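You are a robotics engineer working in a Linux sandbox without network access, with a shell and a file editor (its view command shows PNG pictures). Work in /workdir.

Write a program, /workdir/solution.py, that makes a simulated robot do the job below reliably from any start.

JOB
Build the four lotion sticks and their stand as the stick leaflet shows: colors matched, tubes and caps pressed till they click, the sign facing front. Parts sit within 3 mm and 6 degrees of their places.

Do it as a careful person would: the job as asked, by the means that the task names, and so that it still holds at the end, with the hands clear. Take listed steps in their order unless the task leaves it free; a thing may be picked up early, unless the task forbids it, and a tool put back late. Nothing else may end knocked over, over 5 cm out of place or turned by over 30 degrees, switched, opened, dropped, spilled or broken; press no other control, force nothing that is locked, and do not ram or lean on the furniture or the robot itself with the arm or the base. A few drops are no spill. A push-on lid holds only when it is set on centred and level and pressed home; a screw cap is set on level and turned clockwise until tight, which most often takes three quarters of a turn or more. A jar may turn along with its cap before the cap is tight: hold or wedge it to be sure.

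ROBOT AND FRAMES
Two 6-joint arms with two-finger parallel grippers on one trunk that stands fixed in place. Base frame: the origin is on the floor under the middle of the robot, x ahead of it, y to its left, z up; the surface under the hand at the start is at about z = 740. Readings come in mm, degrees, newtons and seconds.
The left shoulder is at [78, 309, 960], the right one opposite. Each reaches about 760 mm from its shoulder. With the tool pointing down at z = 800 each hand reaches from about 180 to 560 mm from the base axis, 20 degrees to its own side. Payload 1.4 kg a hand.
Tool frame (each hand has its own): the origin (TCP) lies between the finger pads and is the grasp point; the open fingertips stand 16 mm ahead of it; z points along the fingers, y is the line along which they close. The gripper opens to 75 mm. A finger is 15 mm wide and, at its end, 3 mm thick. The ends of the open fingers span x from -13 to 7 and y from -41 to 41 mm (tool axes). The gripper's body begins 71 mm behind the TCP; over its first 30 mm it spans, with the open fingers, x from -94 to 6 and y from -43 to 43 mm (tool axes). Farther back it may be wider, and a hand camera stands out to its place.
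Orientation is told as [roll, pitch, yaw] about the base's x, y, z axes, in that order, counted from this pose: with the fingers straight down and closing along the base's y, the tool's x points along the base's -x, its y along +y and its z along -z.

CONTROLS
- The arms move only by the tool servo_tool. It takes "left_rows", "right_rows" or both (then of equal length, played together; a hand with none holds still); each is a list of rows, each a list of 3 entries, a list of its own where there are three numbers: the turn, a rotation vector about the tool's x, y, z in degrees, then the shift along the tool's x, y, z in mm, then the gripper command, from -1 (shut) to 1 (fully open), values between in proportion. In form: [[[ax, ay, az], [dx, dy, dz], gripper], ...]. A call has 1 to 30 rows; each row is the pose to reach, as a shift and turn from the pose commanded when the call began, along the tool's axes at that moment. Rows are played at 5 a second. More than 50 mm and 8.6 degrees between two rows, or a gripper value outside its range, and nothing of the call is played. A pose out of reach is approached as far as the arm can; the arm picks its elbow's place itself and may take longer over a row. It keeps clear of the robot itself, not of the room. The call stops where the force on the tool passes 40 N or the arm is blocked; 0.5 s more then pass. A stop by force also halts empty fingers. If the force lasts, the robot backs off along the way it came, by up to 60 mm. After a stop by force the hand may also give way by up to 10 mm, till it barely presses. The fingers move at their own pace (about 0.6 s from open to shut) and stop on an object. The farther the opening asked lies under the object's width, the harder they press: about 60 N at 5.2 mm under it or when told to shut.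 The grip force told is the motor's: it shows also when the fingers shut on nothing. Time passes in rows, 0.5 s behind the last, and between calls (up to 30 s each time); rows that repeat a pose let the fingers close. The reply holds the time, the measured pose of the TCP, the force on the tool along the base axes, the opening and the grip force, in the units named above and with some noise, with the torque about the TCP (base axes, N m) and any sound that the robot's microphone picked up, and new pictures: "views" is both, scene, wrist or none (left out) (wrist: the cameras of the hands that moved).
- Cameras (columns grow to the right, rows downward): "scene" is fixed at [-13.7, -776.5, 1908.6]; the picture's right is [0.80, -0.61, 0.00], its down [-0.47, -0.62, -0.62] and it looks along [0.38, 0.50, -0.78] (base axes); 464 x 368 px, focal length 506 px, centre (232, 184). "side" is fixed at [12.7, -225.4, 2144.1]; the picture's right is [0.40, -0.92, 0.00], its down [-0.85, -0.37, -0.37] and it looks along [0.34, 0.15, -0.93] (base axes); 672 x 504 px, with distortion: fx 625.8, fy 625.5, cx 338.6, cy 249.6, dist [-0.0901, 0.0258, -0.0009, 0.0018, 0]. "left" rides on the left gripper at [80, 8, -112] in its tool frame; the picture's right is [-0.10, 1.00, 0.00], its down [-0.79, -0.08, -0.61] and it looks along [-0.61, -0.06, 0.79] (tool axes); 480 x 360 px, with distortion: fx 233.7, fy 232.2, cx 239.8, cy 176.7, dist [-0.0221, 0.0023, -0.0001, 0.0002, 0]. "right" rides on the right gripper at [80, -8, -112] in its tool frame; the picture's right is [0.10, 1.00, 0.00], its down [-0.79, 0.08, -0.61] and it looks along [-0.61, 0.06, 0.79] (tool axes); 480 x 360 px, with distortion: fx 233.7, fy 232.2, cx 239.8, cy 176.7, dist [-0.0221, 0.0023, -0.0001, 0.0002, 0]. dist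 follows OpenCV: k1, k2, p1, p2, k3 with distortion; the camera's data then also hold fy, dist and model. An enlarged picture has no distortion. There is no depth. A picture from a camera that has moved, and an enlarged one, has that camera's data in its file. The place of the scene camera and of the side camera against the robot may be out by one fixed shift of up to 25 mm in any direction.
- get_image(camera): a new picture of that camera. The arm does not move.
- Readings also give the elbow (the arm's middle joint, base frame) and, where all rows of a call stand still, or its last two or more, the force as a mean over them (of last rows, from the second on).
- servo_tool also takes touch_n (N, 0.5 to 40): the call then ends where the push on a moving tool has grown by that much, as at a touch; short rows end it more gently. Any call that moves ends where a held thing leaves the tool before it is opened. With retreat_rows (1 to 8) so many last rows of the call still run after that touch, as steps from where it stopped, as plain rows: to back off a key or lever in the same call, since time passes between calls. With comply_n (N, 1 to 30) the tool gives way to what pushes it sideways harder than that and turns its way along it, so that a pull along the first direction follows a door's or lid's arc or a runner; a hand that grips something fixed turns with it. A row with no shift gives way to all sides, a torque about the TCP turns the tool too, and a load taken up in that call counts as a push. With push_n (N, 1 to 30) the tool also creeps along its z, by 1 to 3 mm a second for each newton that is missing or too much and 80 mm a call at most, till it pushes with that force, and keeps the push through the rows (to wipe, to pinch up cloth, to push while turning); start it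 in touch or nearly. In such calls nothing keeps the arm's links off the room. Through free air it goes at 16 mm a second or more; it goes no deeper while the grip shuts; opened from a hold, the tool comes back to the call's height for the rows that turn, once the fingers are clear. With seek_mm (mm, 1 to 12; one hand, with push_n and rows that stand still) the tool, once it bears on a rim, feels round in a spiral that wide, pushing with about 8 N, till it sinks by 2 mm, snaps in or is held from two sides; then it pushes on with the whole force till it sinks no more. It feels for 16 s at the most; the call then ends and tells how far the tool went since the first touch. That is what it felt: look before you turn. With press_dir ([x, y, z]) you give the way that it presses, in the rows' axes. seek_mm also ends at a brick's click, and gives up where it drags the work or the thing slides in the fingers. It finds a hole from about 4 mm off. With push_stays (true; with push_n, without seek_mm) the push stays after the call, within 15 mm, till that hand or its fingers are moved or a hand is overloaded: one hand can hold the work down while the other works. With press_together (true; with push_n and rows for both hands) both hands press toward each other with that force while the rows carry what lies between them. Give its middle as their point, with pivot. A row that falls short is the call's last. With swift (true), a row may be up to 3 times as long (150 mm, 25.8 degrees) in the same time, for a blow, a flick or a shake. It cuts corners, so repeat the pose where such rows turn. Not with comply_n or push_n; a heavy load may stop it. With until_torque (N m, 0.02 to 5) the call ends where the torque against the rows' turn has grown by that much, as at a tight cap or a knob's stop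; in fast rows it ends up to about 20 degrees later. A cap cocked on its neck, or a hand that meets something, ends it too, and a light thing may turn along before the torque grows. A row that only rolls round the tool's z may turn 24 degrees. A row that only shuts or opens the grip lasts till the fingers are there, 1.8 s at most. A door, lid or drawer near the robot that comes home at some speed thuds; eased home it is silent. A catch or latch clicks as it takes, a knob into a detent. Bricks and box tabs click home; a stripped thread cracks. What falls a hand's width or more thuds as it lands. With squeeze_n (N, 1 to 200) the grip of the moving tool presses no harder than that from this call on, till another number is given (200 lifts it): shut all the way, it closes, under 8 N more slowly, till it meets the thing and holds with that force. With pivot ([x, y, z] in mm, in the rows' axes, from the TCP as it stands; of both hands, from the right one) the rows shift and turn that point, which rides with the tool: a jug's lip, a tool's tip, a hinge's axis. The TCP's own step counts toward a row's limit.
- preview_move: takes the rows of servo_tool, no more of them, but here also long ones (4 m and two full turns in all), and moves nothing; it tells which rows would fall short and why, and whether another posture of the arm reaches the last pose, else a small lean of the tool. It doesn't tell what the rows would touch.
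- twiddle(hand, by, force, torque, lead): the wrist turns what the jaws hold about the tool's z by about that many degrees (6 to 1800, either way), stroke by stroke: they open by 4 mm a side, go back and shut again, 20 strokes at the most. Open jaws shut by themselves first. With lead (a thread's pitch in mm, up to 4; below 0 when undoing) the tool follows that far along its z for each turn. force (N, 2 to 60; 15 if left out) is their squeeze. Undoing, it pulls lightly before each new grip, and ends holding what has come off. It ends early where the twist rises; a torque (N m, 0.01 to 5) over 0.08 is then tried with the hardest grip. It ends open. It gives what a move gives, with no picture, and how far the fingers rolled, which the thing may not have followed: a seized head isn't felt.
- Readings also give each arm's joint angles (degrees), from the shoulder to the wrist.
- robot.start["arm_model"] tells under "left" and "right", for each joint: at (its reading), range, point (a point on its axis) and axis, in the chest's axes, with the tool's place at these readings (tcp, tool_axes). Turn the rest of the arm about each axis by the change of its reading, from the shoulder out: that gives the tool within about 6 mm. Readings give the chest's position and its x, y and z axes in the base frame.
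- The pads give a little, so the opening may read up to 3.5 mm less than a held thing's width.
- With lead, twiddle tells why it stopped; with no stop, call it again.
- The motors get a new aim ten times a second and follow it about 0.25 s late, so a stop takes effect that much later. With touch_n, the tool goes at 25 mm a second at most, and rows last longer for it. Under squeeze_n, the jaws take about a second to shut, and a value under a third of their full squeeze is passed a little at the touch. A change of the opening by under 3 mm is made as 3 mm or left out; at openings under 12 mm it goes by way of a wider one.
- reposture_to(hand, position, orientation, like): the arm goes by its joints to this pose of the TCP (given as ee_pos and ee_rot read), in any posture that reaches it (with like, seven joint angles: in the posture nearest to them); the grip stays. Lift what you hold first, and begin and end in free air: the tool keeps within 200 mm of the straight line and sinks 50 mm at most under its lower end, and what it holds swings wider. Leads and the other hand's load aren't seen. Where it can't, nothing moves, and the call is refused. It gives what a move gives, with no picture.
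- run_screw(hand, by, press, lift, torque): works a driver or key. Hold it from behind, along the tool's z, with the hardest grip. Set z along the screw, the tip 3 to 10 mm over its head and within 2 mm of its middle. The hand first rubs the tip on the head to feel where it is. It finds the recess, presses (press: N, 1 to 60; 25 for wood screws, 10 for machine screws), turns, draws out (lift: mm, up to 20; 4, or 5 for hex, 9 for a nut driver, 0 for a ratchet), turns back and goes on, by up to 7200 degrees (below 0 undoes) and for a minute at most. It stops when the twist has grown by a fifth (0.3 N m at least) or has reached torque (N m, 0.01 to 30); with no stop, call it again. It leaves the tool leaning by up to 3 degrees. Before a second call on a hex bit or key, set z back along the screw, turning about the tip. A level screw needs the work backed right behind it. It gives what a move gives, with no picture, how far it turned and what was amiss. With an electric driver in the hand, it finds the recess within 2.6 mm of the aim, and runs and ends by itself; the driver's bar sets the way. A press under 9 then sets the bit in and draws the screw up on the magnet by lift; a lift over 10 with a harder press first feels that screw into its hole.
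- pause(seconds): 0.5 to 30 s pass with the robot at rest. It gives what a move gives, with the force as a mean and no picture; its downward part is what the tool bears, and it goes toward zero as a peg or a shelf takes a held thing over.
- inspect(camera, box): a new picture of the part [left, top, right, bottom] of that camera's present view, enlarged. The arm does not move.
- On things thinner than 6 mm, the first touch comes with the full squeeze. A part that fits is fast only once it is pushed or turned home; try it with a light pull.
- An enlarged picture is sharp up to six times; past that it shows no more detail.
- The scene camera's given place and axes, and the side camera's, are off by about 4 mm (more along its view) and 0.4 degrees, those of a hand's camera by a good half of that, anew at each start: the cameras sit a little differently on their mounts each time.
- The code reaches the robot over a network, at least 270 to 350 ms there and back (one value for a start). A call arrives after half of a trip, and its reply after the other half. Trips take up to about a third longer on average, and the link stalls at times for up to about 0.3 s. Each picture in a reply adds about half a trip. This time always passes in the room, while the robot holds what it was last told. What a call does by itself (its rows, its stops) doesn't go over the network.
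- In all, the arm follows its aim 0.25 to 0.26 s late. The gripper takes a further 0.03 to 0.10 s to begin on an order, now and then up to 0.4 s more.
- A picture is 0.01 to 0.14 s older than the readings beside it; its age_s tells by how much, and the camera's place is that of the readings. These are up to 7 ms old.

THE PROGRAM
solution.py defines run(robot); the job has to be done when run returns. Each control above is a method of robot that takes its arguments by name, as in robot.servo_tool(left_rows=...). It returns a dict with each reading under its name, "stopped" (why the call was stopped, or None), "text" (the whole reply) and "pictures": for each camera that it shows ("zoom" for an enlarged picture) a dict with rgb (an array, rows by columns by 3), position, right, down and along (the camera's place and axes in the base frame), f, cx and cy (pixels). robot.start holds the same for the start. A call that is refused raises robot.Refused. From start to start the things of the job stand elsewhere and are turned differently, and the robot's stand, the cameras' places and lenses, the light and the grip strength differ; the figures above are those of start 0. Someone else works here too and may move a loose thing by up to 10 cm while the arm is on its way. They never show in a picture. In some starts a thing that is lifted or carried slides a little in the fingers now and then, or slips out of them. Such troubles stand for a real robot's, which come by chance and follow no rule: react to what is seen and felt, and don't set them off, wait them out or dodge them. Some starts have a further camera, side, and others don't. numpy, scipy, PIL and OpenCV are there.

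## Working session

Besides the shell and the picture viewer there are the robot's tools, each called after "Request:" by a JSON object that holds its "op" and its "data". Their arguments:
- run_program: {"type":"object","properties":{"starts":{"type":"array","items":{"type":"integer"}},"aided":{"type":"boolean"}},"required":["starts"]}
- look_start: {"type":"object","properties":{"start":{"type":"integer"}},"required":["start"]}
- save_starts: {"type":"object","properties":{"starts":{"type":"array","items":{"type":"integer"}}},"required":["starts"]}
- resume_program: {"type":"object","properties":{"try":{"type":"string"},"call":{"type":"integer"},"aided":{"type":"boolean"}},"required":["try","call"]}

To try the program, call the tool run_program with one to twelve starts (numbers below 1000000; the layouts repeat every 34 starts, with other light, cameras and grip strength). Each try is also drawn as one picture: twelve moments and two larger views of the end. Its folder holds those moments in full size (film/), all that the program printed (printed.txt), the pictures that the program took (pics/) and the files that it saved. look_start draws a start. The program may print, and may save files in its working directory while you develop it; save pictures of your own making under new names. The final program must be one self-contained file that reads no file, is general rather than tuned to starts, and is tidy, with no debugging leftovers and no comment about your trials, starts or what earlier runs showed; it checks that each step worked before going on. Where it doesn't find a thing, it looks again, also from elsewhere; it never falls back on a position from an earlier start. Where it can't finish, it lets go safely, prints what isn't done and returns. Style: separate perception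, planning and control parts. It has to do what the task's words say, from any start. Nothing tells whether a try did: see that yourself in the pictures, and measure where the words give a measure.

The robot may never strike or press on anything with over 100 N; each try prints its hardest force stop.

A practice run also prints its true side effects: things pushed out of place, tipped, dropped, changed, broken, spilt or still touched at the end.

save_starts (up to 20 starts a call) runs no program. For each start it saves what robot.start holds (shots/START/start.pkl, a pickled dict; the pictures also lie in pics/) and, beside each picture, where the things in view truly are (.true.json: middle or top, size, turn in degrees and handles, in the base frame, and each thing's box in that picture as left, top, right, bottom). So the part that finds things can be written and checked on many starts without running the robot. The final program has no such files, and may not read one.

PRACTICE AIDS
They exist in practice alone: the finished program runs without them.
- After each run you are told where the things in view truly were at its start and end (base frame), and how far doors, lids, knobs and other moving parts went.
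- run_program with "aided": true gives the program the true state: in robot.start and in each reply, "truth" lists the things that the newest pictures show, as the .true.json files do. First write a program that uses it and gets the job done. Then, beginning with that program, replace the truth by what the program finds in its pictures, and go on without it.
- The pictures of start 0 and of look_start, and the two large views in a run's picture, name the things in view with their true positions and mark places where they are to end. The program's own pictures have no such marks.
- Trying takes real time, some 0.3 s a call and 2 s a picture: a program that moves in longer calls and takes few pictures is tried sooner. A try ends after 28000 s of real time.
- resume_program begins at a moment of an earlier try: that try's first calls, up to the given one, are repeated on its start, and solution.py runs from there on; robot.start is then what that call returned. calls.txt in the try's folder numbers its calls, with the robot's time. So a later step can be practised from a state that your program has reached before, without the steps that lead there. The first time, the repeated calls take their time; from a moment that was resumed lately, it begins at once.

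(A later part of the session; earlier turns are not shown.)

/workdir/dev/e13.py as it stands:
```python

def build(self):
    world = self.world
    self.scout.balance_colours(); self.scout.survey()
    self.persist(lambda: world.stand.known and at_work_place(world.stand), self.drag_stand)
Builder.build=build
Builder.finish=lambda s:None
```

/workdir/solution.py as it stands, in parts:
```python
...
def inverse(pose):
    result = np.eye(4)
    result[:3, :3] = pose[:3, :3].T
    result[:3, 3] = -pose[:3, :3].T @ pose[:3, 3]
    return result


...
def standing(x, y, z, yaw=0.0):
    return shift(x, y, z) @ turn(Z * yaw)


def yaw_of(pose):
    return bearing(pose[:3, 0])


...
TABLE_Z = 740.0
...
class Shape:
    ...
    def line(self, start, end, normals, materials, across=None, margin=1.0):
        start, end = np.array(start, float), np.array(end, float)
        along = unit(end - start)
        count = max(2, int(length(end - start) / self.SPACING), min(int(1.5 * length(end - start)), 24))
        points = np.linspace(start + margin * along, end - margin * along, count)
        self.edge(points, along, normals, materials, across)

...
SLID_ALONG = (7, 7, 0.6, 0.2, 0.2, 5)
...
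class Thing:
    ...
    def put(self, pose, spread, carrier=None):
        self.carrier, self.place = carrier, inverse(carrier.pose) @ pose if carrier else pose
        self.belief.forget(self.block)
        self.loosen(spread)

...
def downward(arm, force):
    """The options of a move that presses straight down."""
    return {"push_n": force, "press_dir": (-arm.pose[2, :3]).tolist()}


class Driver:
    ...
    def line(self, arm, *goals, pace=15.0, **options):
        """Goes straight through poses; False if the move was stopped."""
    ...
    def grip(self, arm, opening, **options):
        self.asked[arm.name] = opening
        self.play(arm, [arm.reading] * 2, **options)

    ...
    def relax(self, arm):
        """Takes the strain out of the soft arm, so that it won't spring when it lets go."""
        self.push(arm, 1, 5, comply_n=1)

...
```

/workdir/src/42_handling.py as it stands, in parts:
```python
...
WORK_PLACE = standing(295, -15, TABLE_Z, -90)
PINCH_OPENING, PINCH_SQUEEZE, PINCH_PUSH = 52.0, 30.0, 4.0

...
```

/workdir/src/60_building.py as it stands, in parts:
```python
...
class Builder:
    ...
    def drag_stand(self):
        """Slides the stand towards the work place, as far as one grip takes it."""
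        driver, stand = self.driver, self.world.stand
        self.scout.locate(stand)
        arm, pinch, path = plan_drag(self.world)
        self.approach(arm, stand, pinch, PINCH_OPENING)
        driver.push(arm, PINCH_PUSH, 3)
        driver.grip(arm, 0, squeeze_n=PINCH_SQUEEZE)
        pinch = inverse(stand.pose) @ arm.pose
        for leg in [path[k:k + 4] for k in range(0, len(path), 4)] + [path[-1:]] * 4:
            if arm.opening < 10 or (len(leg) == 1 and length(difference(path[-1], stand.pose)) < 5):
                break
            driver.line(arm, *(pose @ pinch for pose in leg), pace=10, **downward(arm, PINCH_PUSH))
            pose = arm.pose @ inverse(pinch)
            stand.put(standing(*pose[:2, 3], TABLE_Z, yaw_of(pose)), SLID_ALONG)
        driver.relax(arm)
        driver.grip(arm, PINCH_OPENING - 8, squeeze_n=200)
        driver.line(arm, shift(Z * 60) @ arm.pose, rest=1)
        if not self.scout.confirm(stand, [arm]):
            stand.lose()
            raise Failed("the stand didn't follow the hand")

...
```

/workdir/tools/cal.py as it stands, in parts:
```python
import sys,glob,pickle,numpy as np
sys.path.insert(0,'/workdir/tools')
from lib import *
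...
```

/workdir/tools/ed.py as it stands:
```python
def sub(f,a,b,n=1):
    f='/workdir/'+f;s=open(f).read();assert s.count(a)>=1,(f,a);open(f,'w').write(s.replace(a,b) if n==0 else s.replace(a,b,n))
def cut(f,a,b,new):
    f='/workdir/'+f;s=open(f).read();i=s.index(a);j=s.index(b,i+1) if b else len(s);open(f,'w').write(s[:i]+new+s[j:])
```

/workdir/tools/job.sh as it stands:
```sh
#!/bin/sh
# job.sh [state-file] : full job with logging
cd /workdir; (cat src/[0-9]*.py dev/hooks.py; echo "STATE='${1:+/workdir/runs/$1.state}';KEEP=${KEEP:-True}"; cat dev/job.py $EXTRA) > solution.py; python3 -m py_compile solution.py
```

```bash
cd /workdir && for s in 10 12 17 3 7 14; do echo == $s; grep -E "push_n|DRAGGED|TROUBLE|squeeze_n" runs/031_start$s/dev.txt | sed -E 's/ +/ /g' | cut -c1-170; done
```

```text
== 10
[56 67s] R n=3 [0. 0. 0.] push_n=4.0 err [ 0.2 0. -3.4] at [461.3 -71.3 778.3] F [-0.3 0.2 3.6] w 52.1 0.0 
[57 70s] R n=2 [0. 0. 0.] squeeze_n=30.0 err [ 0.3 0.5 -0.1] at [461.6 -70.8 778.1] F [-0.8 0.4 5.5] w 28.1 29.8 
[58 72s] R n=7 [-61.9 -2.1 -0.8] push_n=4.0 err [32.1 8.4 3.3] at [432.3 -64.8 779.1] F [9.6 0.4 7.6] w 27.9 28.1 
[59 75s] R n=10 [-92.7 -2.4 -3.7] push_n=4.0 err [-15.7 -2.9 3.1] at [324.6 -71.5 781.9] F [ 6. 2.5 -0.3] w 27.2 28.5 
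[60 77s] R n=8 [-46.4 60.1 -3.1] push_n=4.0 err [ 8.4 -28.1 2.9] at [288.7 -41.6 782.1] F [ 7. -7.3 6.6] w 27.4 30.4 
[61 79s] R n=3 [-8.2 28. -2.9] push_n=4.0 err [ -3.1 -16.2 4.8] at [277.3 -29.8 783.7] F [ 7.9 -6.3 14. ] w 27.0 28.2 
[62 80s] R n=2 [ 3.1 16.1 -4.8] push_n=4.0 err [-7.3 -8.8 5.9] at [273.1 -22.5 784.6] F [ 8.9 -10.4 17.6] w 26.6 26.4 
[63 81s] R n=2 [ 7.3 8.8 -5.9] push_n=4.0 err [-7.4 -7.4 5.9] at [273. -21.1 784.5] F [ 5.8 -11.5 17. ] w 26.4 30.1 
[64 82s] R n=2 [ 7.4 7.4 -5.9] push_n=4.0 err [-6.7 -7.4 5.9] at [273.7 -21.1 784.5] F [ 1.3 -15.8 17.1] w 26.4 29.6 
[65 85s] R n=5 [0. 0. 0.] push_n=1 comply_n=1 err [-3.6 20.4 5.5] at [270.2 -0.5 788.9] F [ 2.1 -0.6 5.4] w 7.6 7.0 stopped in row 5 (right hand): the held thing left the
[66 86s] R n=2 [0. 0. 0.] squeeze_n=200 err [1. 1.6 0.2] at [271.2 1.1 788.9] F [2.4 0.3 2.4] w 44.5 0.1 
[68 88s] DRAGGED [287.1 -5.8 740.3] -93
== 12
[59 66s] R n=3 [0. 0. 0.] push_n=4.0 err [-0.1 0.2 -3.1] at [468.9 -98.9 777.1] F [-2.4 -1.1 0.9] w 52.0 0.0 
[60 68s] R n=2 [0. 0. 0.] squeeze_n=30.0 err [2.1 2.5 0.1] at [471. -96.4 777.1] F [5.2 3.4 4.1] w 27.8 28.8 
[61 70s] R n=6 [-54.8 -7.6 -0.7] push_n=4.0 err [32.7 5.7 2.8] at [449.1 -97.5 778.8] F [9.5 0.5 7.5] w 27.7 28.6 
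[62 73s] R n=10 [-93. 8.2 -3.5] push_n=4.0 err [-21.2 -7. 2.4] at [335. -94.4 780.3] F [ 2.4 0.4 -4.3] w 27.4 26.1 
[63 75s] R n=9 [-40.4 66.9 -2.6] push_n=4.0 err [ 5.8 -30.3 3.1] at [301.6 -58.1 780.3] F [ 5.4 -7.6 5.7] w 27.3 30.9 
[64 77s] R n=5 [-21.2 45.1 -3.1] push_n=4.0 err [-8.5 -6.4 6.8] at [272.9 -19.1 784.3] F [ 5.6 -5.2 0.6] w 26.7 28.8 
[65 79s] R n=2 [ 8.6 6.4 -6.8] push_n=4.0 err [-12.5 1.8 6.4] at [269.2 -10.8 783.9] F [ -0.6 -11. 13.7] w 26.1 29.8 
[66 80s] R n=2 [12.5 -1.8 -6.4] push_n=4.0 err [-11.9 1.5 6.3] at [269.8 -11.2 783.7] F [ -4.1 -12.2 14.2] w 26.1 29.7 
[67 81s] R n=2 [11.9 -1.5 -6.3] push_n=4.0 err [-9.7 0. 6.4] at [271.9 -12.7 783.8] F [-3.1 -2.4 15.5] w 26.1 30.1 
[68 83s] R n=2 [ 9.7 -0. -6.4] push_n=4.0 err [-8.4 -0.9 6.3] at [273.2 -13.6 783.7] F [-4.6 -2.9 17.5] w 26.1 30.8 
[69 84s] R n=5 [0. 0. 0.] push_n=1 comply_n=1 err [21.6 19.3 3.4] at [295.2 5.3 786.1] F [-4.1 -4.5 -2.8] w 26.3 31.1 
[70 86s] R n=2 [0. 0. 0.] squeeze_n=200 err [7.6 8.6 2.4] at [303. 13.8 788.1] F [ 0.2 -0.6 -0.9] w 44.1 0.2 
[72 88s] DRAGGED [301.5 -3.4 740.2] -91
== 17
[60 71s] R n=3 [0. 0. 0.] push_n=4.0 err [ 0.1 0.3 -4.1] at [ 471.7 -152.4 777.4] F [-0.3 -0.4 2.9] w 52.1 0.6 
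[61 74s] R n=2 [0. 0. 0.] squeeze_n=30.0 err [ 0.5 -1.8 0. ] at [ 472.2 -154.2 777.4] F [-4.1 -2.5 4.7] w 27.9 25.9 
[62 76s] R n=5 [-31.4 7.5 -0.4] push_n=4.0 err [23.2 1.6 -0.2] at [ 463.8 -144.6 776.8] F [ 7.6 -0.5 5.2] w 29.4 26.4 
[63 79s] R n=9 [-83.1 -2.5 -0.4] push_n=4.0 err [-0.5 11.3 2.2] at [ 380.2 -134.8 779.5] F [ 1.1 -0.7 2.9] w 27.9 27.4 
[64 81s] R n=7 [-59.3 -12.1 -2.7] push_n=4.0 err [6. 6.7 2. ] at [ 326.8 -139.5 779.3] F [6.4 2.2 4. ] w 28.2 27.8 
[65 84s] R n=8 [-68.5 -19.7 -2.7] push_n=4.0 err [-10.4 -2.8 4.3] at [ 247.6 -161. 781.8] F [1.9 2.4 2.3] w 29.1 32.6 
[66 86s] R n=6 [-23. 37.4 -4.3] push_n=4.0 err [ -2.4 -23.4 4.3] at [ 221.7 -146.6 781.7] F [ 5.4 -4.3 8.8] w 32.9 29.6 right hand out of reach, approached as far as the 
[67 89s] R n=9 [ 7.5 83.6 -3.7] push_n=4.0 err [-28. -13. 7.8] at [201.2 -76. 785.6] F [-0.3 -7.8 3.7] w 29.4 24.9 
[68 92s] R n=7 [52.9 28.2 -7.4] push_n=4.0 err [-2.7 17.6 9.1] at [251.7 -30.5 786.6] F [-4.1 -4.9 -1.2] w 27.0 27.0 
[69 93s] R n=3 [ 2.7 -17.6 -9.1] push_n=4.0 err [-2. 15.7 8.1] at [252.4 -32.5 785.6] F [-3.4 3.4 6.7] w 27.0 26.8 
[70 94s] R n=2 [ 2. -15.7 -8.1] push_n=4.0 err [-1.7 14.1 7.5] at [252.7 -34.1 785. ] F [-6. 6.8 8.9] w 27.0 27.4 
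[71 96s] R n=2 [ 1.7 -14.1 -7.5] push_n=4.0 err [1. 9.1 7.3] at [255.4 -39.1 784.7] F [-6.8 4.7 9.4] w 27.0 27.7 
[72 97s] R n=2 [-1. -9.1 -7.3] push_n=4.0 err [3.6 5.2 7. ] at [257.9 -43. 784.4] F [-5.1 9.3 8.7] w 27.0 27.7 
[73 99s] R n=5 [0. 0. 0.] push_n=1 comply_n=1 err [ 2.6 -19.1 1.4] at [260.4 -62.1 785.8] F [-2.5 0.1 -0.8] w 27.0 27.7 
[74 100s] R n=2 [0. 0. 0.] squeeze_n=200 err [ 0.8 -11.9 1.3] at [261.2 -74. 787.1] F [1.4 0.6 0. ] w 44.0 0.0 
[76 102s] DRAGGED [301.8 -26.1 740.2] -91
== 3
[60 72s] R n=3 [0. 0. 0.] push_n=4.0 err [ 1.4 0.8 -1.6] at [497.2 -28.8 776.1] F [4.8 3.6 2.5] w 51.9 0.0 
[61 74s] R n=2 [0. 0. 0.] squeeze_n=30.0 err [0.4 0.5 0.2] at [497.6 -28.3 776.3] F [5.5 4.3 4.3] w 27.9 28.8 
[62 77s] R n=8 [-70.5 -2.7 -0.7] push_n=4.0 err [45.9 5.7 8.6] at [474. -24.3 783.1] F [1.5 2.4 4.5] w 8.5 2.5 stopped in row 8 (right hand): the held thing left the tool
[63 79s] R n=5 [0. 0. 0.] push_n=1 comply_n=1 err [-3. 0.5 0.4] at [471. -23.9 783.7] F [-4.3 -2.3 3.8] w 0.0 38.1 
[64 80s] R n=2 [0. 0. 0.] squeeze_n=200 err [ 1. 0.3 -1.9] at [472. -23.6 781.8] F [-3.6 -2.6 1.2] w 44.2 0.1 
[66 82s] DRAGGED [483.6 -9.7 740.2] 6
[78 98s] R n=3 [0. 0. 0.] push_n=4.0 err [ 1.2 0.2 -3. ] at [485.6 -25.1 776.6] F [-2.1 -0.1 0.2] w 52.2 0.1 
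[79 101s] R n=2 [0. 0. 0.] squeeze_n=30.0 err [0.8 0.7 0.7] at [486.3 -24.4 777.2] F [-3. -1.6 -0.6] w 27.9 29.1 
[80 103s] R n=6 [-57.6 -5.9 -0.4] push_n=4.0 err [36.1 7.7 2.8] at [465.8 -22.1 778.3] F [10.2 1.6 4.4] w 27.2 24.9 
[81 106s] R n=11 [-106. -5.5 -3.2] push_n=4.0 err [-18.4 2.3 5.8] at [342.7 -24.9 783.9] F [ 5.4 1.9 -0.8] w 26.0 28.3 
[82 108s] R n=7 [-48.8 6.1 -6.2] push_n=4.0 err [45.2 -1.9 8.5] at [339.6 -20.5 785.2] F [0.5 0. 1.8] w 10.1 0.0 stopped in row 5 (right hand): the held thing left the to
[83 110s] R n=7 [-61. 4.6 -8.7] push_n=4.0 err [19.7 6.4 3.4] at [299.8 -9.6 779.9] F [6.1 0.5 5.5] w 0.0 25.5 
[84 112s] R n=5 [0. 0. 0.] push_n=1 comply_n=1 err [-0.3 -0.1 0.2] at [299.5 -9.7 780.2] F [ 4.5 -1. 4.1] w 0.0 25.9 
[85 118s] R n=2 [0. 0. 0.] squeeze_n=200 err [5.3 4. 1.7] at [304.8 -5.7 781.5] F [6.3 0.7 5.5] w 25.1 0.0 
[95 133s] TROUBLE the stand didn't follow the hand ['drag_stand']
[108 157s] R n=3 [0. 0. 0.] push_n=4.0 err [-0.2 0.2 -3.9] at [311.5 -34. 778. ] F [-0.4 -1.7 1.3] w 51.9 0.1 
[109 159s] R n=2 [0. 0. 0.] squeeze_n=30.0 err [ 1.2 0. -0.1] at [312.7 -34. 777.9] F [-0.4 0.1 0.1] w 27.4 29.4 
[110 162s] R n=6 [-27.8 15.9 -0.2] push_n=4.0 err [ 8.6 -10.6 -0.1] at [294. -28.3 778.4] F [ 4.1 -2.9 4.5] w 29.3 27.7 
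[111 163s] R n=3 [-13.7 12.5 -0.3] push_n=4.0 err [-2.7 -3.7 0.5] at [277.9 -19.3 778.8] F [ 3.9 -0.3 3.1] w 27.9 25.5 
[112 164s] R n=1 [ 2.9 3.5 -0.7] push_n=4.0 err [-3.2 -3. 0.5] at [277.6 -18.8 778.5] F [ 3. -1.3 9.6] w 27.3 28.9 
[113 165s] R n=1 [ 3.2 3. -0.5] push_n=4.0 err [-3. -2.9 0.1] at [277.7 -18.7 778.2] F [-3.2 -8.5 9.8] w 27.2 28.4 
[114 166s] R n=1 [ 3. 2.9 -0.1] push_n=4.0 err [-2.5 -2.7 0.3] at [278.2 -18.5 778.4] F [-2.3 -6.4 8.2] w 27.2 27.4 
[115 168s] R n=5 [0. 0. 0.] push_n=1 comply_n=1 err [ 0. -0.2 0.6] at [278.2 -18.6 779. ] F [ 0.7 -4.2 3.9] w 27.2 28.0 
[116 170s] R n=2 [0. 0. 0.] squeeze_n=200 err [0.2 7.7 0.9] at [278.5 -10.9 779.5] F [-2.8 -5.2 2.1] w 44.5 1.6 
[118 172s] DRAGGED [293.1 -20.8 740.4] -92
== 7
[55 60s] TROUBLE the stand isn't where it was ['drag_stand', 'approach']
[67 81s] R n=3 [0. 0. 0.] push_n=4.0 err [-0.8 -0.2 -2.6] at [ 501.6 -139.3 777.4] F [1.7 0.5 0.8] w 51.9 0.0 
[68 83s] R n=2 [0. 0. 0.] squeeze_n=30.0 err [ 3.2 1.7 -0.6] at [ 504.9 -137.7 776.9] F [5. 1.7 2.6] w 27.3 25.4 
[69 85s] R n=6 [-36.3 -23.2 0. ] push_n=4.0 err [13.8 6.9 -1.9] at [ 482.3 -154.2 775.2] F [5.4 2.6 3.3] w 27.9 26.6 
[70 88s] R n=8 [-73.3 6.9 1.7] push_n=4.0 err [ 13.5 -11.4 -0.9] at [ 422.6 -157.9 776. ] F [8.2 0.9 1.1] w 27.7 26.9 
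[71 90s] R n=9 [-74. 40.5 0.8] push_n=4.0 err [-11.9 -4.1 -0.1] at [ 336.6 -119.8 776.7] F [ 5.9 0.8 -2.2] w 27.6 28.9 
[72 93s] R n=9 [-48. 68.1 0.1] push_n=4.0 err [-14.6 -2.5 0.4] at [273.8 -52.3 777.3] F [ 1.1 -2.6 0.4] w 27.4 27.7 
[73 95s] R n=4 [ 8.6 36.6 -0.5] push_n=4.0 err [-12. -21.3 2. ] at [270.3 -36.9 778.5] F [-2.1 -9.4 7.3] w 27.6 29.4 
[74 96s] R n=3 [12. 21.3 -2. ] push_n=4.0 err [ -9.9 -12.2 2.3] at [272.5 -27.8 779. ] F [-0.5 -4.8 8.1] w 27.4 28.6 
[75 97s] R n=2 [ 9.9 12.2 -2.3] push_n=4.0 err [-5.1 -6.5 1.8] at [277.5 -22.1 778.6] F [-4.1 -7.6 10.3] w 27.4 27.8 
[76 98s] R n=1 [ 5.1 6.5 -1.8] push_n=4.0 err [1.6 5. 1.1] at [284.2 -10.7 778.1] F [ -7.7 -10.1 12.7] w 27.3 27.5 
[77 100s] R n=1 [-1.6 -5. -1.1] push_n=4.0 err [ 5.6 10.1 1.4] at [288.2 -5.6 778.5] F [-4.5 -4.7 8.4] w 27.4 28.0 
[78 102s] R n=5 [0. 0. 0.] push_n=1 comply_n=1 err [16.6 22.4 2.1] at [304.9 16.6 781. ] F [-2.3 -2.5 -2.7] w 26.7 27.8 
[79 103s] R n=2 [0. 0. 0.] squeeze_n=200 err [3.3 4.2 1.2] at [308.3 20.8 782.2] F [-1.4 -1.2 -1.4] w 43.7 0.5 
[81 105s] DRAGGED [311.8 9. 740.1] -91
[89 118s] R n=3 [0. 0. 0.] push_n=4.0 err [-0.9 -0.3 -4.4] at [269.1 -23.2 775.7] F [-2. -3.1 1.6] w 51.7 0.1 
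[90 121s] R n=2 [0. 0. 0.] squeeze_n=30.0 err [ 2.2 2.2 -0.2] at [271.3 -21. 775.5] F [-1.3 -1.3 1.7] w 27.4 28.7 
[91 123s] R n=4 [-16.8 -24.4 0.8] push_n=4.0 err [12.5 19.2 -1.6] at [267.1 -26.2 775. ] F [4.9 6.6 5.3] w 27.6 29.3 
[92 124s] R n=3 [-12.5 -19.1 1.4] push_n=4.0 err [ 6.7 9.7 -1.4] at [261.3 -35.6 775. ] F [3.7 7. 4.7] w 27.6 29.5 
[93 126s] R n=2 [-6.7 -9.7 1.4] push_n=4.0 err [ 1.5 2. -1. ] at [256.1 -43.4 775.3] F [2.4 5.6 6.7] w 27.6 29.8 
[94 127s] R n=5 [0. 0. 0.] push_n=1 comply_n=1 err [-5.2 -6.9 0.5] at [250.9 -50.3 775.8] F [3.1 3.5 3.8] w 27.4 28.1 
[95 129s] R n=2 [0. 0. 0.] squeeze_n=200 err [-3.9 -5. -0.4] at [247. -55.3 775.4] F [1.1 2.2 2.3] w 44.7 0.8 
[97 131s] DRAGGED [290.7 -17.6 739.9] -90
== 14
[64 76s] R n=3 [0. 0. 0.] push_n=4.0 err [-0.3 0.1 -0.9] at [ 535.1 -145.7 780.2] F [3.4 0.6 5.4] w 51.9 0.0 
[65 79s] R n=2 [0. 0. 0.] squeeze_n=30.0 err [-1.9 -1.1 -0.2] at [ 533.2 -146.8 780. ] F [-1.3 -1.1 8.1] w 27.9 30.3 
[66 81s] R n=7 [-61.3 7. -0.4] push_n=4.0 err [36.6 -0.4 1.2] at [ 509.1 -138.9 782. ] F [ 8.6 -1.1 4.9] w 27.7 28.8 
[67 84s] R n=10 [-96.9 -1.1 -1.5] push_n=4.0 err [-14.4 4.7 7.9] at [ 398.2 -133.4 787.6] F [ 6.2 1.5 -2.3] w 26.2 27.3 
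[68 86s] R n=7 [-44.7 20.1 -8.2] push_n=4.0 err [ 6.5 -5. 4.7] at [ 360. -116.3 784.9] F [ 3.1 -4.7 5.4] w 26.8 30.3 
[69 89s] R n=10 [-65.7 65.3 -4.7] push_n=4.0 err [-19.9 -4.5 8.6] at [272.9 -52.6 788.3] F [ 0. -2.4 -3.3] w 26.2 27.2 
[70 91s] R n=5 [ 5.6 36.8 -8.5] push_n=4.0 err [ -7. -26.6 9.5] at [270.8 -42.1 789.2] F [-1.9 -2.4 2.6] w 10.4 0.8 stopped in row 5 (right hand): the held thing left the
[71 93s] R n=3 [ 7. 26.6 -9.5] push_n=4.0 err [ -9.3 -20.1 9. ] at [268.1 -35.4 788.6] F [-0.1 -3.6 18.7] w 0.0 17.7 
[72 94s] R n=5 [0. 0. 0.] push_n=1 comply_n=1 err [ 8.4 17.6 0.4] at [276.6 -17.8 789.4] F [ 0.8 -0.1 0.6] w 0.0 17.3 
[73 96s] R n=2 [0. 0. 0.] squeeze_n=200 err [ -1.9 -12. 1.3] at [274.6 -29.8 790.6] F [ 0.6 -3.6 7.1] w 44.1 0.0 
[78 102s] DRAGGED [285.3 -45.9 740.4] -79
[88 118s] L n=3 [0. 0. 0.] push_n=4.0 err [ 0. 0.1 -0.2] at [236.6 -22.9 783.1] F [-1.5 3.2 5.8] w 51.9 0.0 
[89 121s] L n=2 [0. 0. 0.] squeeze_n=30.0 err [0.5 0. 0.1] at [237. -22.9 783.1] F [-2.8 3.6 6.4] w 28.1 31.5 
[90 123s] L n=5 [15.6 39.6 -1. ] push_n=4.0 err [ -6.1 -22. -0.2] at [247.2 -5. 784.1] F [-2.8 -5.4 4.1] w 28.7 29.7 
[91 124s] L n=3 [ 6.6 22.5 -0.3] push_n=4.0 err [ 3.3 -5.2 0.8] at [257.2 12.3 783.7] F [-3.4 -5.1 4.8] w 28.7 30.0 
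[92 126s] L n=1 [-3.2 5.4 -1. ] push_n=4.0 err [ 3.2 -4. 0.8] at [257. 13.7 783.4] F [-3.2 -4.9 7.9] w 28.1 27.5 
[93 127s] L n=1 [-3.2 4. -0.8] push_n=4.0 err [ 3.4 -3.7 0.8] at [257.2 13.9 783.3] F [-0.2 -7.8 8.2] w 28.1 27.8 
[94 128s] L n=1 [-3.4 3.7 -0.8] push_n=4.0 err [ 3.3 -1.6 1.2] at [257.1 16. 783.6] F [ 2.7 -8.1 5.2] w 28.1 27.2 
[95 130s] L n=5 [0. 0. 0.] push_n=1 comply_n=1 err [-0.4 5.2 1.2] at [256.6 21.1 784.3] F [ 0.3 -4.7 4.7] w 27.6 30.5 
[96 132s] L n=2 [0. 0. 0.] squeeze_n=200 err [0. 8.1 0.3] at [256.5 29.2 784.1] F [-0.5 -3.5 2.8] w 43.7 0.1 
[98 134s] DRAGGED [298.4 -11.6 740.3] -88
```

```bash
cd /workdir && cat > /tmp/e.py <<'EOF'
import sys;sys.path.insert(0,'/workdir/tools')
from ed import *
cut('src/60_building.py','        for leg in [path[k:k + 4]','        driver.grip(arm, PINCH_OPENING - 8','''        driver.line(arm, *(pose @ pinch for pose in path), pace=max(8, 0.7 * len(path)), rest=2,
                    **downward(arm, PINCH_PUSH))
        driver.relax(arm)
        pose = arm.pose @ inverse(pinch)
        stand.put(standing(*pose[:2, 3], TABLE_Z, yaw_of(pose)), SLID_ALONG)
''')
sub('src/42_handling.py','52.0, 30.0, 4.0','52.0, 35.0, 3.0')
EOF
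python3 /tmp/e.py; KEEP=False EXTRA=dev/e13.py tools/job.sh; cat >> solution.py <<'EOF'
_pr=print
def print(*a): 
    if not str(a[0]).startswith('Not done'): _pr(*a)
EOF
```

```text
(no output)
```

Request:
{"op": "run_program", "data": {"starts": [10,17,3,14,13]}}

```text
start 10: the program ran to its end; ended at 132 s after 94 calls; force stops 0; side effects: none; picture: runs/032_start10/film.png
truly, at the start (base frame, mm): counter stand middle [478.0, -74.0, 755.0], turned -95.0 degrees; purple twist dial middle [463.0, 203.0, 772.0], turned -86.0 degrees; purple balm refill middle [520.0, -493.0, 774.0], turned -94.0 degrees; green twist dial middle [455.0, 335.0, 772.0], turned -86.0 degrees; green balm refill middle [530.0, -361.0, 774.0], turned -94.0 degrees; orange twist dial middle [467.0, 137.0, 772.0], turned -86.0 degrees; orange balm refill middle [525.0, -427.0, 774.0], turned -94.0 degrees; blue twist dial middle [459.0, 269.0, 772.0], turned -86.0 degrees; blue balm refill middle [535.0, -295.0, 774.0], turned -94.0 degrees; slotted post middle [627.0, 296.0, 820.0], turned -86.0 degrees; slotted post middle [634.0, 196.0, 820.0], turned -86.0 degrees; wooden sign middle [622.0, -401.0, 775.0], turned -94.0 degrees; purple tube middle [534.0, 273.0, 771.0], turned -86.0 degrees; purple cap middle [460.0, -290.0, 760.0], turned -94.0 degrees; green tube middle [542.0, 142.0, 771.0], turned -86.0 degrees; green cap middle [450.0, -421.0, 760.0], turned -94.0 degrees
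truly, at the end (base frame, mm): counter stand middle [314.0, -25.0, 755.0], turned -91.0 degrees; purple twist dial middle [463.0, 203.0, 772.0], turned -86.0 degrees; purple balm refill middle [520.0, -493.0, 774.0], turned -94.0 degrees; green twist dial middle [455.0, 335.0, 772.0], turned -86.0 degrees; green balm refill middle [530.0, -361.0, 774.0], turned -94.0 degrees; orange twist dial middle [467.0, 137.0, 772.0], turned -86.0 degrees; orange balm refill middle [525.0, -427.0, 774.0], turned -94.0 degrees; blue twist dial middle [459.0, 269.0, 772.0], turned -86.0 degrees; blue balm refill middle [535.0, -295.0, 774.0], turned -94.0 degrees; slotted post middle [627.0, 296.0, 820.0], turned -86.0 degrees; slotted post middle [634.0, 196.0, 820.0], turned -86.0 degrees; wooden sign middle [622.0, -401.0, 775.0], turned -94.0 degrees; purple tube middle [534.0, 273.0, 771.0], turned -86.0 degrees; purple cap middle [460.0, -290.0, 760.0], turned -94.0 degrees; green tube middle [542.0, 142.0, 771.0], turned -86.0 degrees; green cap middle [450.0, -421.0, 760.0], turned -94.0 degrees
94 calls 132s cpu 30

start 17: the program ran to its end; ended at 177 s after 128 calls; force stops 1, the hardest at 40 N; side effects: none; picture: runs/032_start17/film.png
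truly, at the start (base frame, mm): counter stand middle [521.0, -159.0, 755.0], turned -134.0 degrees; purple twist dial middle [437.0, 134.0, 772.0], turned -98.0 degrees; purple balm refill middle [521.0, -553.0, 774.0], turned -89.0 degrees; green twist dial middle [456.0, 264.0, 772.0], turned -98.0 degrees; green balm refill middle [519.0, -421.0, 774.0], turned -89.0 degrees; orange twist dial middle [428.0, 68.0, 772.0], turned -98.0 degrees; orange balm refill middle [520.0, -487.0, 774.0], turned -89.0 degrees; blue twist dial middle [447.0, 199.0, 772.0], turned -98.0 degrees; blue balm refill middle [517.0, -355.0, 774.0], turned -89.0 degrees; slotted post middle [617.0, 192.0, 820.0], turned -98.0 degrees; slotted post middle [603.0, 93.0, 820.0], turned -98.0 degrees; wooden sign middle [614.0, -452.0, 775.0], turned -89.0 degrees; purple tube middle [521.0, 188.0, 771.0], turned -98.0 degrees; purple cap middle [442.0, -356.0, 760.0], turned -89.0 degrees; green tube middle [502.0, 58.0, 771.0], turned -98.0 degrees; green cap middle [445.0, -488.0, 760.0], turned -89.0 degrees
truly, at the end (base frame, mm): counter stand middle [284.0, -36.0, 755.0], turned -97.0 degrees; purple twist dial middle [438.0, 145.0, 772.0], turned -100.0 degrees; purple balm refill middle [521.0, -553.0, 774.0], turned -89.0 degrees; green twist dial middle [462.0, 275.0, 772.0], turned -100.0 degrees; green balm refill middle [519.0, -421.0, 774.0], turned -89.0 degrees; orange twist dial middle [426.0, 80.0, 772.0], turned -100.0 degrees; orange balm refill middle [520.0, -487.0, 774.0], turned -89.0 degrees; blue twist dial middle [450.0, 210.0, 772.0], turned -100.0 degrees; blue balm refill middle [517.0, -355.0, 774.0], turned -89.0 degrees; slotted post middle [620.0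, 196.0, 820.0], turned -101.0 degrees; slotted post middle [602.0, 98.0, 820.0], turned -101.0 degrees; wooden sign middle [614.0, -452.0, 775.0], turned -89.0 degrees; purple tube middle [524.0, 197.0, 771.0], turned -100.0 degrees; purple cap middle [442.0, -356.0, 760.0], turned -89.0 degrees; green tube middle [500.0, 67.0, 771.0], turned -100.0 degrees; green cap middle [445.0, -488.0, 760.0], turned -89.0 degrees
128 calls 176s cpu 34

start 3: the program ran to its end; ended at 202 s after 139 calls; force stops 0; side effects: none; picture: runs/032_start3/film.png
truly, at the start (base frame, mm): counter stand middle [501.0, -13.0, 755.0], turned 17.0 degrees; purple twist dial middle [439.0, 271.0, 772.0], turned -94.0 degrees; purple balm refill middle [545.0, -428.0, 774.0], turned -88.0 degrees; green twist dial middle [448.0, 402.0, 772.0], turned -94.0 degrees; green balm refill middle [539.0, -296.0, 774.0], turned -88.0 degrees; orange twist dial middle [435.0, 205.0, 772.0], turned -94.0 degrees; orange balm refill middle [542.0, -362.0, 774.0], turned -88.0 degrees; blue twist dial middle [443.0, 337.0, 772.0], turned -94.0 degrees; blue balm refill middle [537.0, -230.0, 774.0], turned -88.0 degrees; slotted post middle [614.0, 343.0, 820.0], turned -94.0 degrees; slotted post middle [608.0, 243.0, 820.0], turned -94.0 degrees; wooden sign middle [636.0, -325.0, 775.0], turned -88.0 degrees; purple tube middle [518.0, 332.0, 771.0], turned -94.0 degrees; purple cap middle [462.0, -233.0, 760.0], turned -88.0 degrees; green tube middle [510.0, 200.0, 771.0], turned -94.0 degrees; green cap middle [467.0, -365.0, 760.0], turned -88.0 degrees
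truly, at the end (base frame, mm): counter stand middle [403.0, 0.0, 755.0], turned -47.0 degrees; purple twist dial middle [439.0, 271.0, 772.0], turned -94.0 degrees; purple balm refill middle [545.0, -428.0, 774.0], turned -88.0 degrees; green twist dial middle [448.0, 402.0, 772.0], turned -94.0 degrees; green balm refill middle [539.0, -296.0, 774.0], turned -88.0 degrees; orange twist dial middle [435.0, 205.0, 772.0], turned -94.0 degrees; orange balm refill middle [542.0, -362.0, 774.0], turned -88.0 degrees; blue twist dial middle [443.0, 337.0, 772.0], turned -94.0 degrees; blue balm refill middle [537.0, -230.0, 774.0], turned -88.0 degrees; slotted post middle [614.0, 343.0, 820.0], turned -94.0 degrees; slotted post middle [608.0, 243.0, 820.0], turned -94.0 degrees; wooden sign middle [636.0, -325.0, 775.0], turned -88.0 degrees; purple tube middle [518.0, 332.0, 771.0], turned -94.0 degrees; purple cap middle [462.0, -233.0, 760.0], turned -88.0 degrees; green tube middle [510.0, 200.0, 771.0], turned -94.0 degrees; green cap middle [467.0, -365.0, 760.0], turned -88.0 degrees
the stand didn't follow the hand
139 calls 202s cpu 38

start 14: the program ran to its end; ended at 176 s after 127 calls; force stops 0; side effects: none; picture: runs/032_start14/film.png
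truly, at the start (base frame, mm): counter stand middle [541.0, -142.0, 755.0], turned -78.0 degrees; purple twist dial middle [483.0, 157.0, 772.0], turned -96.0 degrees; purple balm refill middle [523.0, -557.0, 774.0], turned -88.0 degrees; green twist dial middle [496.0, 288.0, 772.0], turned -96.0 degrees; green balm refill middle [519.0, -425.0, 774.0], turned -88.0 degrees; orange twist dial middle [476.0, 91.0, 772.0], turned -96.0 degrees; orange balm refill middle [521.0, -491.0, 774.0], turned -88.0 degrees; blue twist dial middle [490.0, 222.0, 772.0], turned -96.0 degrees; blue balm refill middle [518.0, -359.0, 774.0], turned -88.0 degrees; slotted post middle [660.0, 222.0, 820.0], turned -96.0 degrees; slotted post middle [650.0, 123.0, 820.0], turned -96.0 degrees; wooden sign middle [615.0, -456.0, 775.0], turned -88.0 degrees; purple tube middle [564.0, 215.0, 771.0], turned -96.0 degrees; purple cap middle [443.0, -361.0, 760.0], turned -88.0 degrees; green tube middle [551.0, 83.0, 771.0], turned -96.0 degrees; green cap middle [446.0, -493.0, 760.0], turned -88.0 degrees
truly, at the end (base frame, mm): counter stand middle [292.0, -31.0, 755.0], turned -90.0 degrees; purple twist dial middle [483.0, 157.0, 772.0], turned -96.0 degrees; purple balm refill middle [523.0, -557.0, 774.0], turned -88.0 degrees; green twist dial middle [496.0, 288.0, 772.0], turned -96.0 degrees; green balm refill middle [519.0, -425.0, 774.0], turned -88.0 degrees; orange twist dial middle [476.0, 91.0, 772.0], turned -96.0 degrees; orange balm refill middle [521.0, -491.0, 774.0], turned -88.0 degrees; blue twist dial middle [490.0, 222.0, 772.0], turned -96.0 degrees; blue balm refill middle [518.0, -359.0, 774.0], turned -88.0 degrees; slotted post middle [660.0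, 222.0, 820.0], turned -96.0 degrees; slotted post middle [650.0, 123.0, 820.0], turned -96.0 degrees; wooden sign middle [615.0, -456.0, 775.0], turned -88.0 degrees; purple tube middle [564.0, 215.0, 771.0], turned -96.0 degrees; purple cap middle [443.0, -361.0, 760.0], turned -88.0 degrees; green tube middle [551.0, 83.0, 771.0], turned -96.0 degrees; green cap middle [446.0, -493.0, 760.0], turned -88.0 degrees
127 calls 176s cpu 31

start 13: the program ran to its end; ended at 164 s after 124 calls; force stops 0; side effects: none; picture: runs/032_start13/film.png
truly, at the start (base frame, mm): counter stand middle [586.0, 1.0, 755.0], turned -115.0 degrees; purple twist dial middle [503.0, 287.0, 772.0], turned -83.0 degrees; purple balm refill middle [540.0, -433.0, 774.0], turned -100.0 degrees; green twist dial middle [486.0, 418.0, 772.0], turned -83.0 degrees; green balm refill middle [563.0, -303.0, 774.0], turned -100.0 degrees; orange twist dial middle [512.0, 222.0, 772.0], turned -83.0 degrees; orange balm refill middle [552.0, -368.0, 774.0], turned -100.0 degrees; blue twist dial middle [495.0, 353.0, 772.0], turned -83.0 degrees; blue balm refill middle [574.0, -238.0, 774.0], turned -100.0 degrees; slotted post middle [661.0, 391.0, 820.0], turned -83.0 degrees; slotted post middle [674.0, 292.0, 820.0], turned -83.0 degrees; wooden sign middle [651.0, -352.0, 775.0], turned -100.0 degrees; purple tube middle [569.0, 362.0, 771.0], turned -83.0 degrees; purple cap middle [500.0, -225.0, 760.0], turned -100.0 degrees; green tube middle [586.0, 232.0, 771.0], turned -83.0 degrees; green cap middle [478.0, -355.0, 760.0], turned -100.0 degrees
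truly, at the end (base frame, mm): counter stand middle [319.0, -10.0, 755.0], turned -89.0 degrees; purple twist dial middle [503.0, 287.0, 772.0], turned -83.0 degrees; purple balm refill middle [540.0, -433.0, 774.0], turned -100.0 degrees; green twist dial middle [486.0, 418.0, 772.0], turned -83.0 degrees; green balm refill middle [563.0, -303.0, 774.0], turned -100.0 degrees; orange twist dial middle [512.0, 222.0, 772.0], turned -83.0 degrees; orange balm refill middle [552.0, -368.0, 774.0], turned -100.0 degrees; blue twist dial middle [495.0, 353.0, 772.0], turned -83.0 degrees; blue balm refill middle [574.0, -238.0, 774.0], turned -100.0 degrees; slotted post middle [661.0, 391.0, 820.0], turned -83.0 degrees; slotted post middle [674.0, 292.0, 820.0], turned -83.0 degrees; wooden sign middle [651.0, -352.0, 775.0], turned -100.0 degrees; purple tube middle [569.0, 362.0, 771.0], turned -83.0 degrees; purple cap middle [500.0, -225.0, 760.0], turned -100.0 degrees; green tube middle [586.0, 232.0, 771.0], turned -83.0 degrees; green cap middle [478.0, -355.0, 760.0], turned -100.0 degrees
124 calls 163s cpu 30
```

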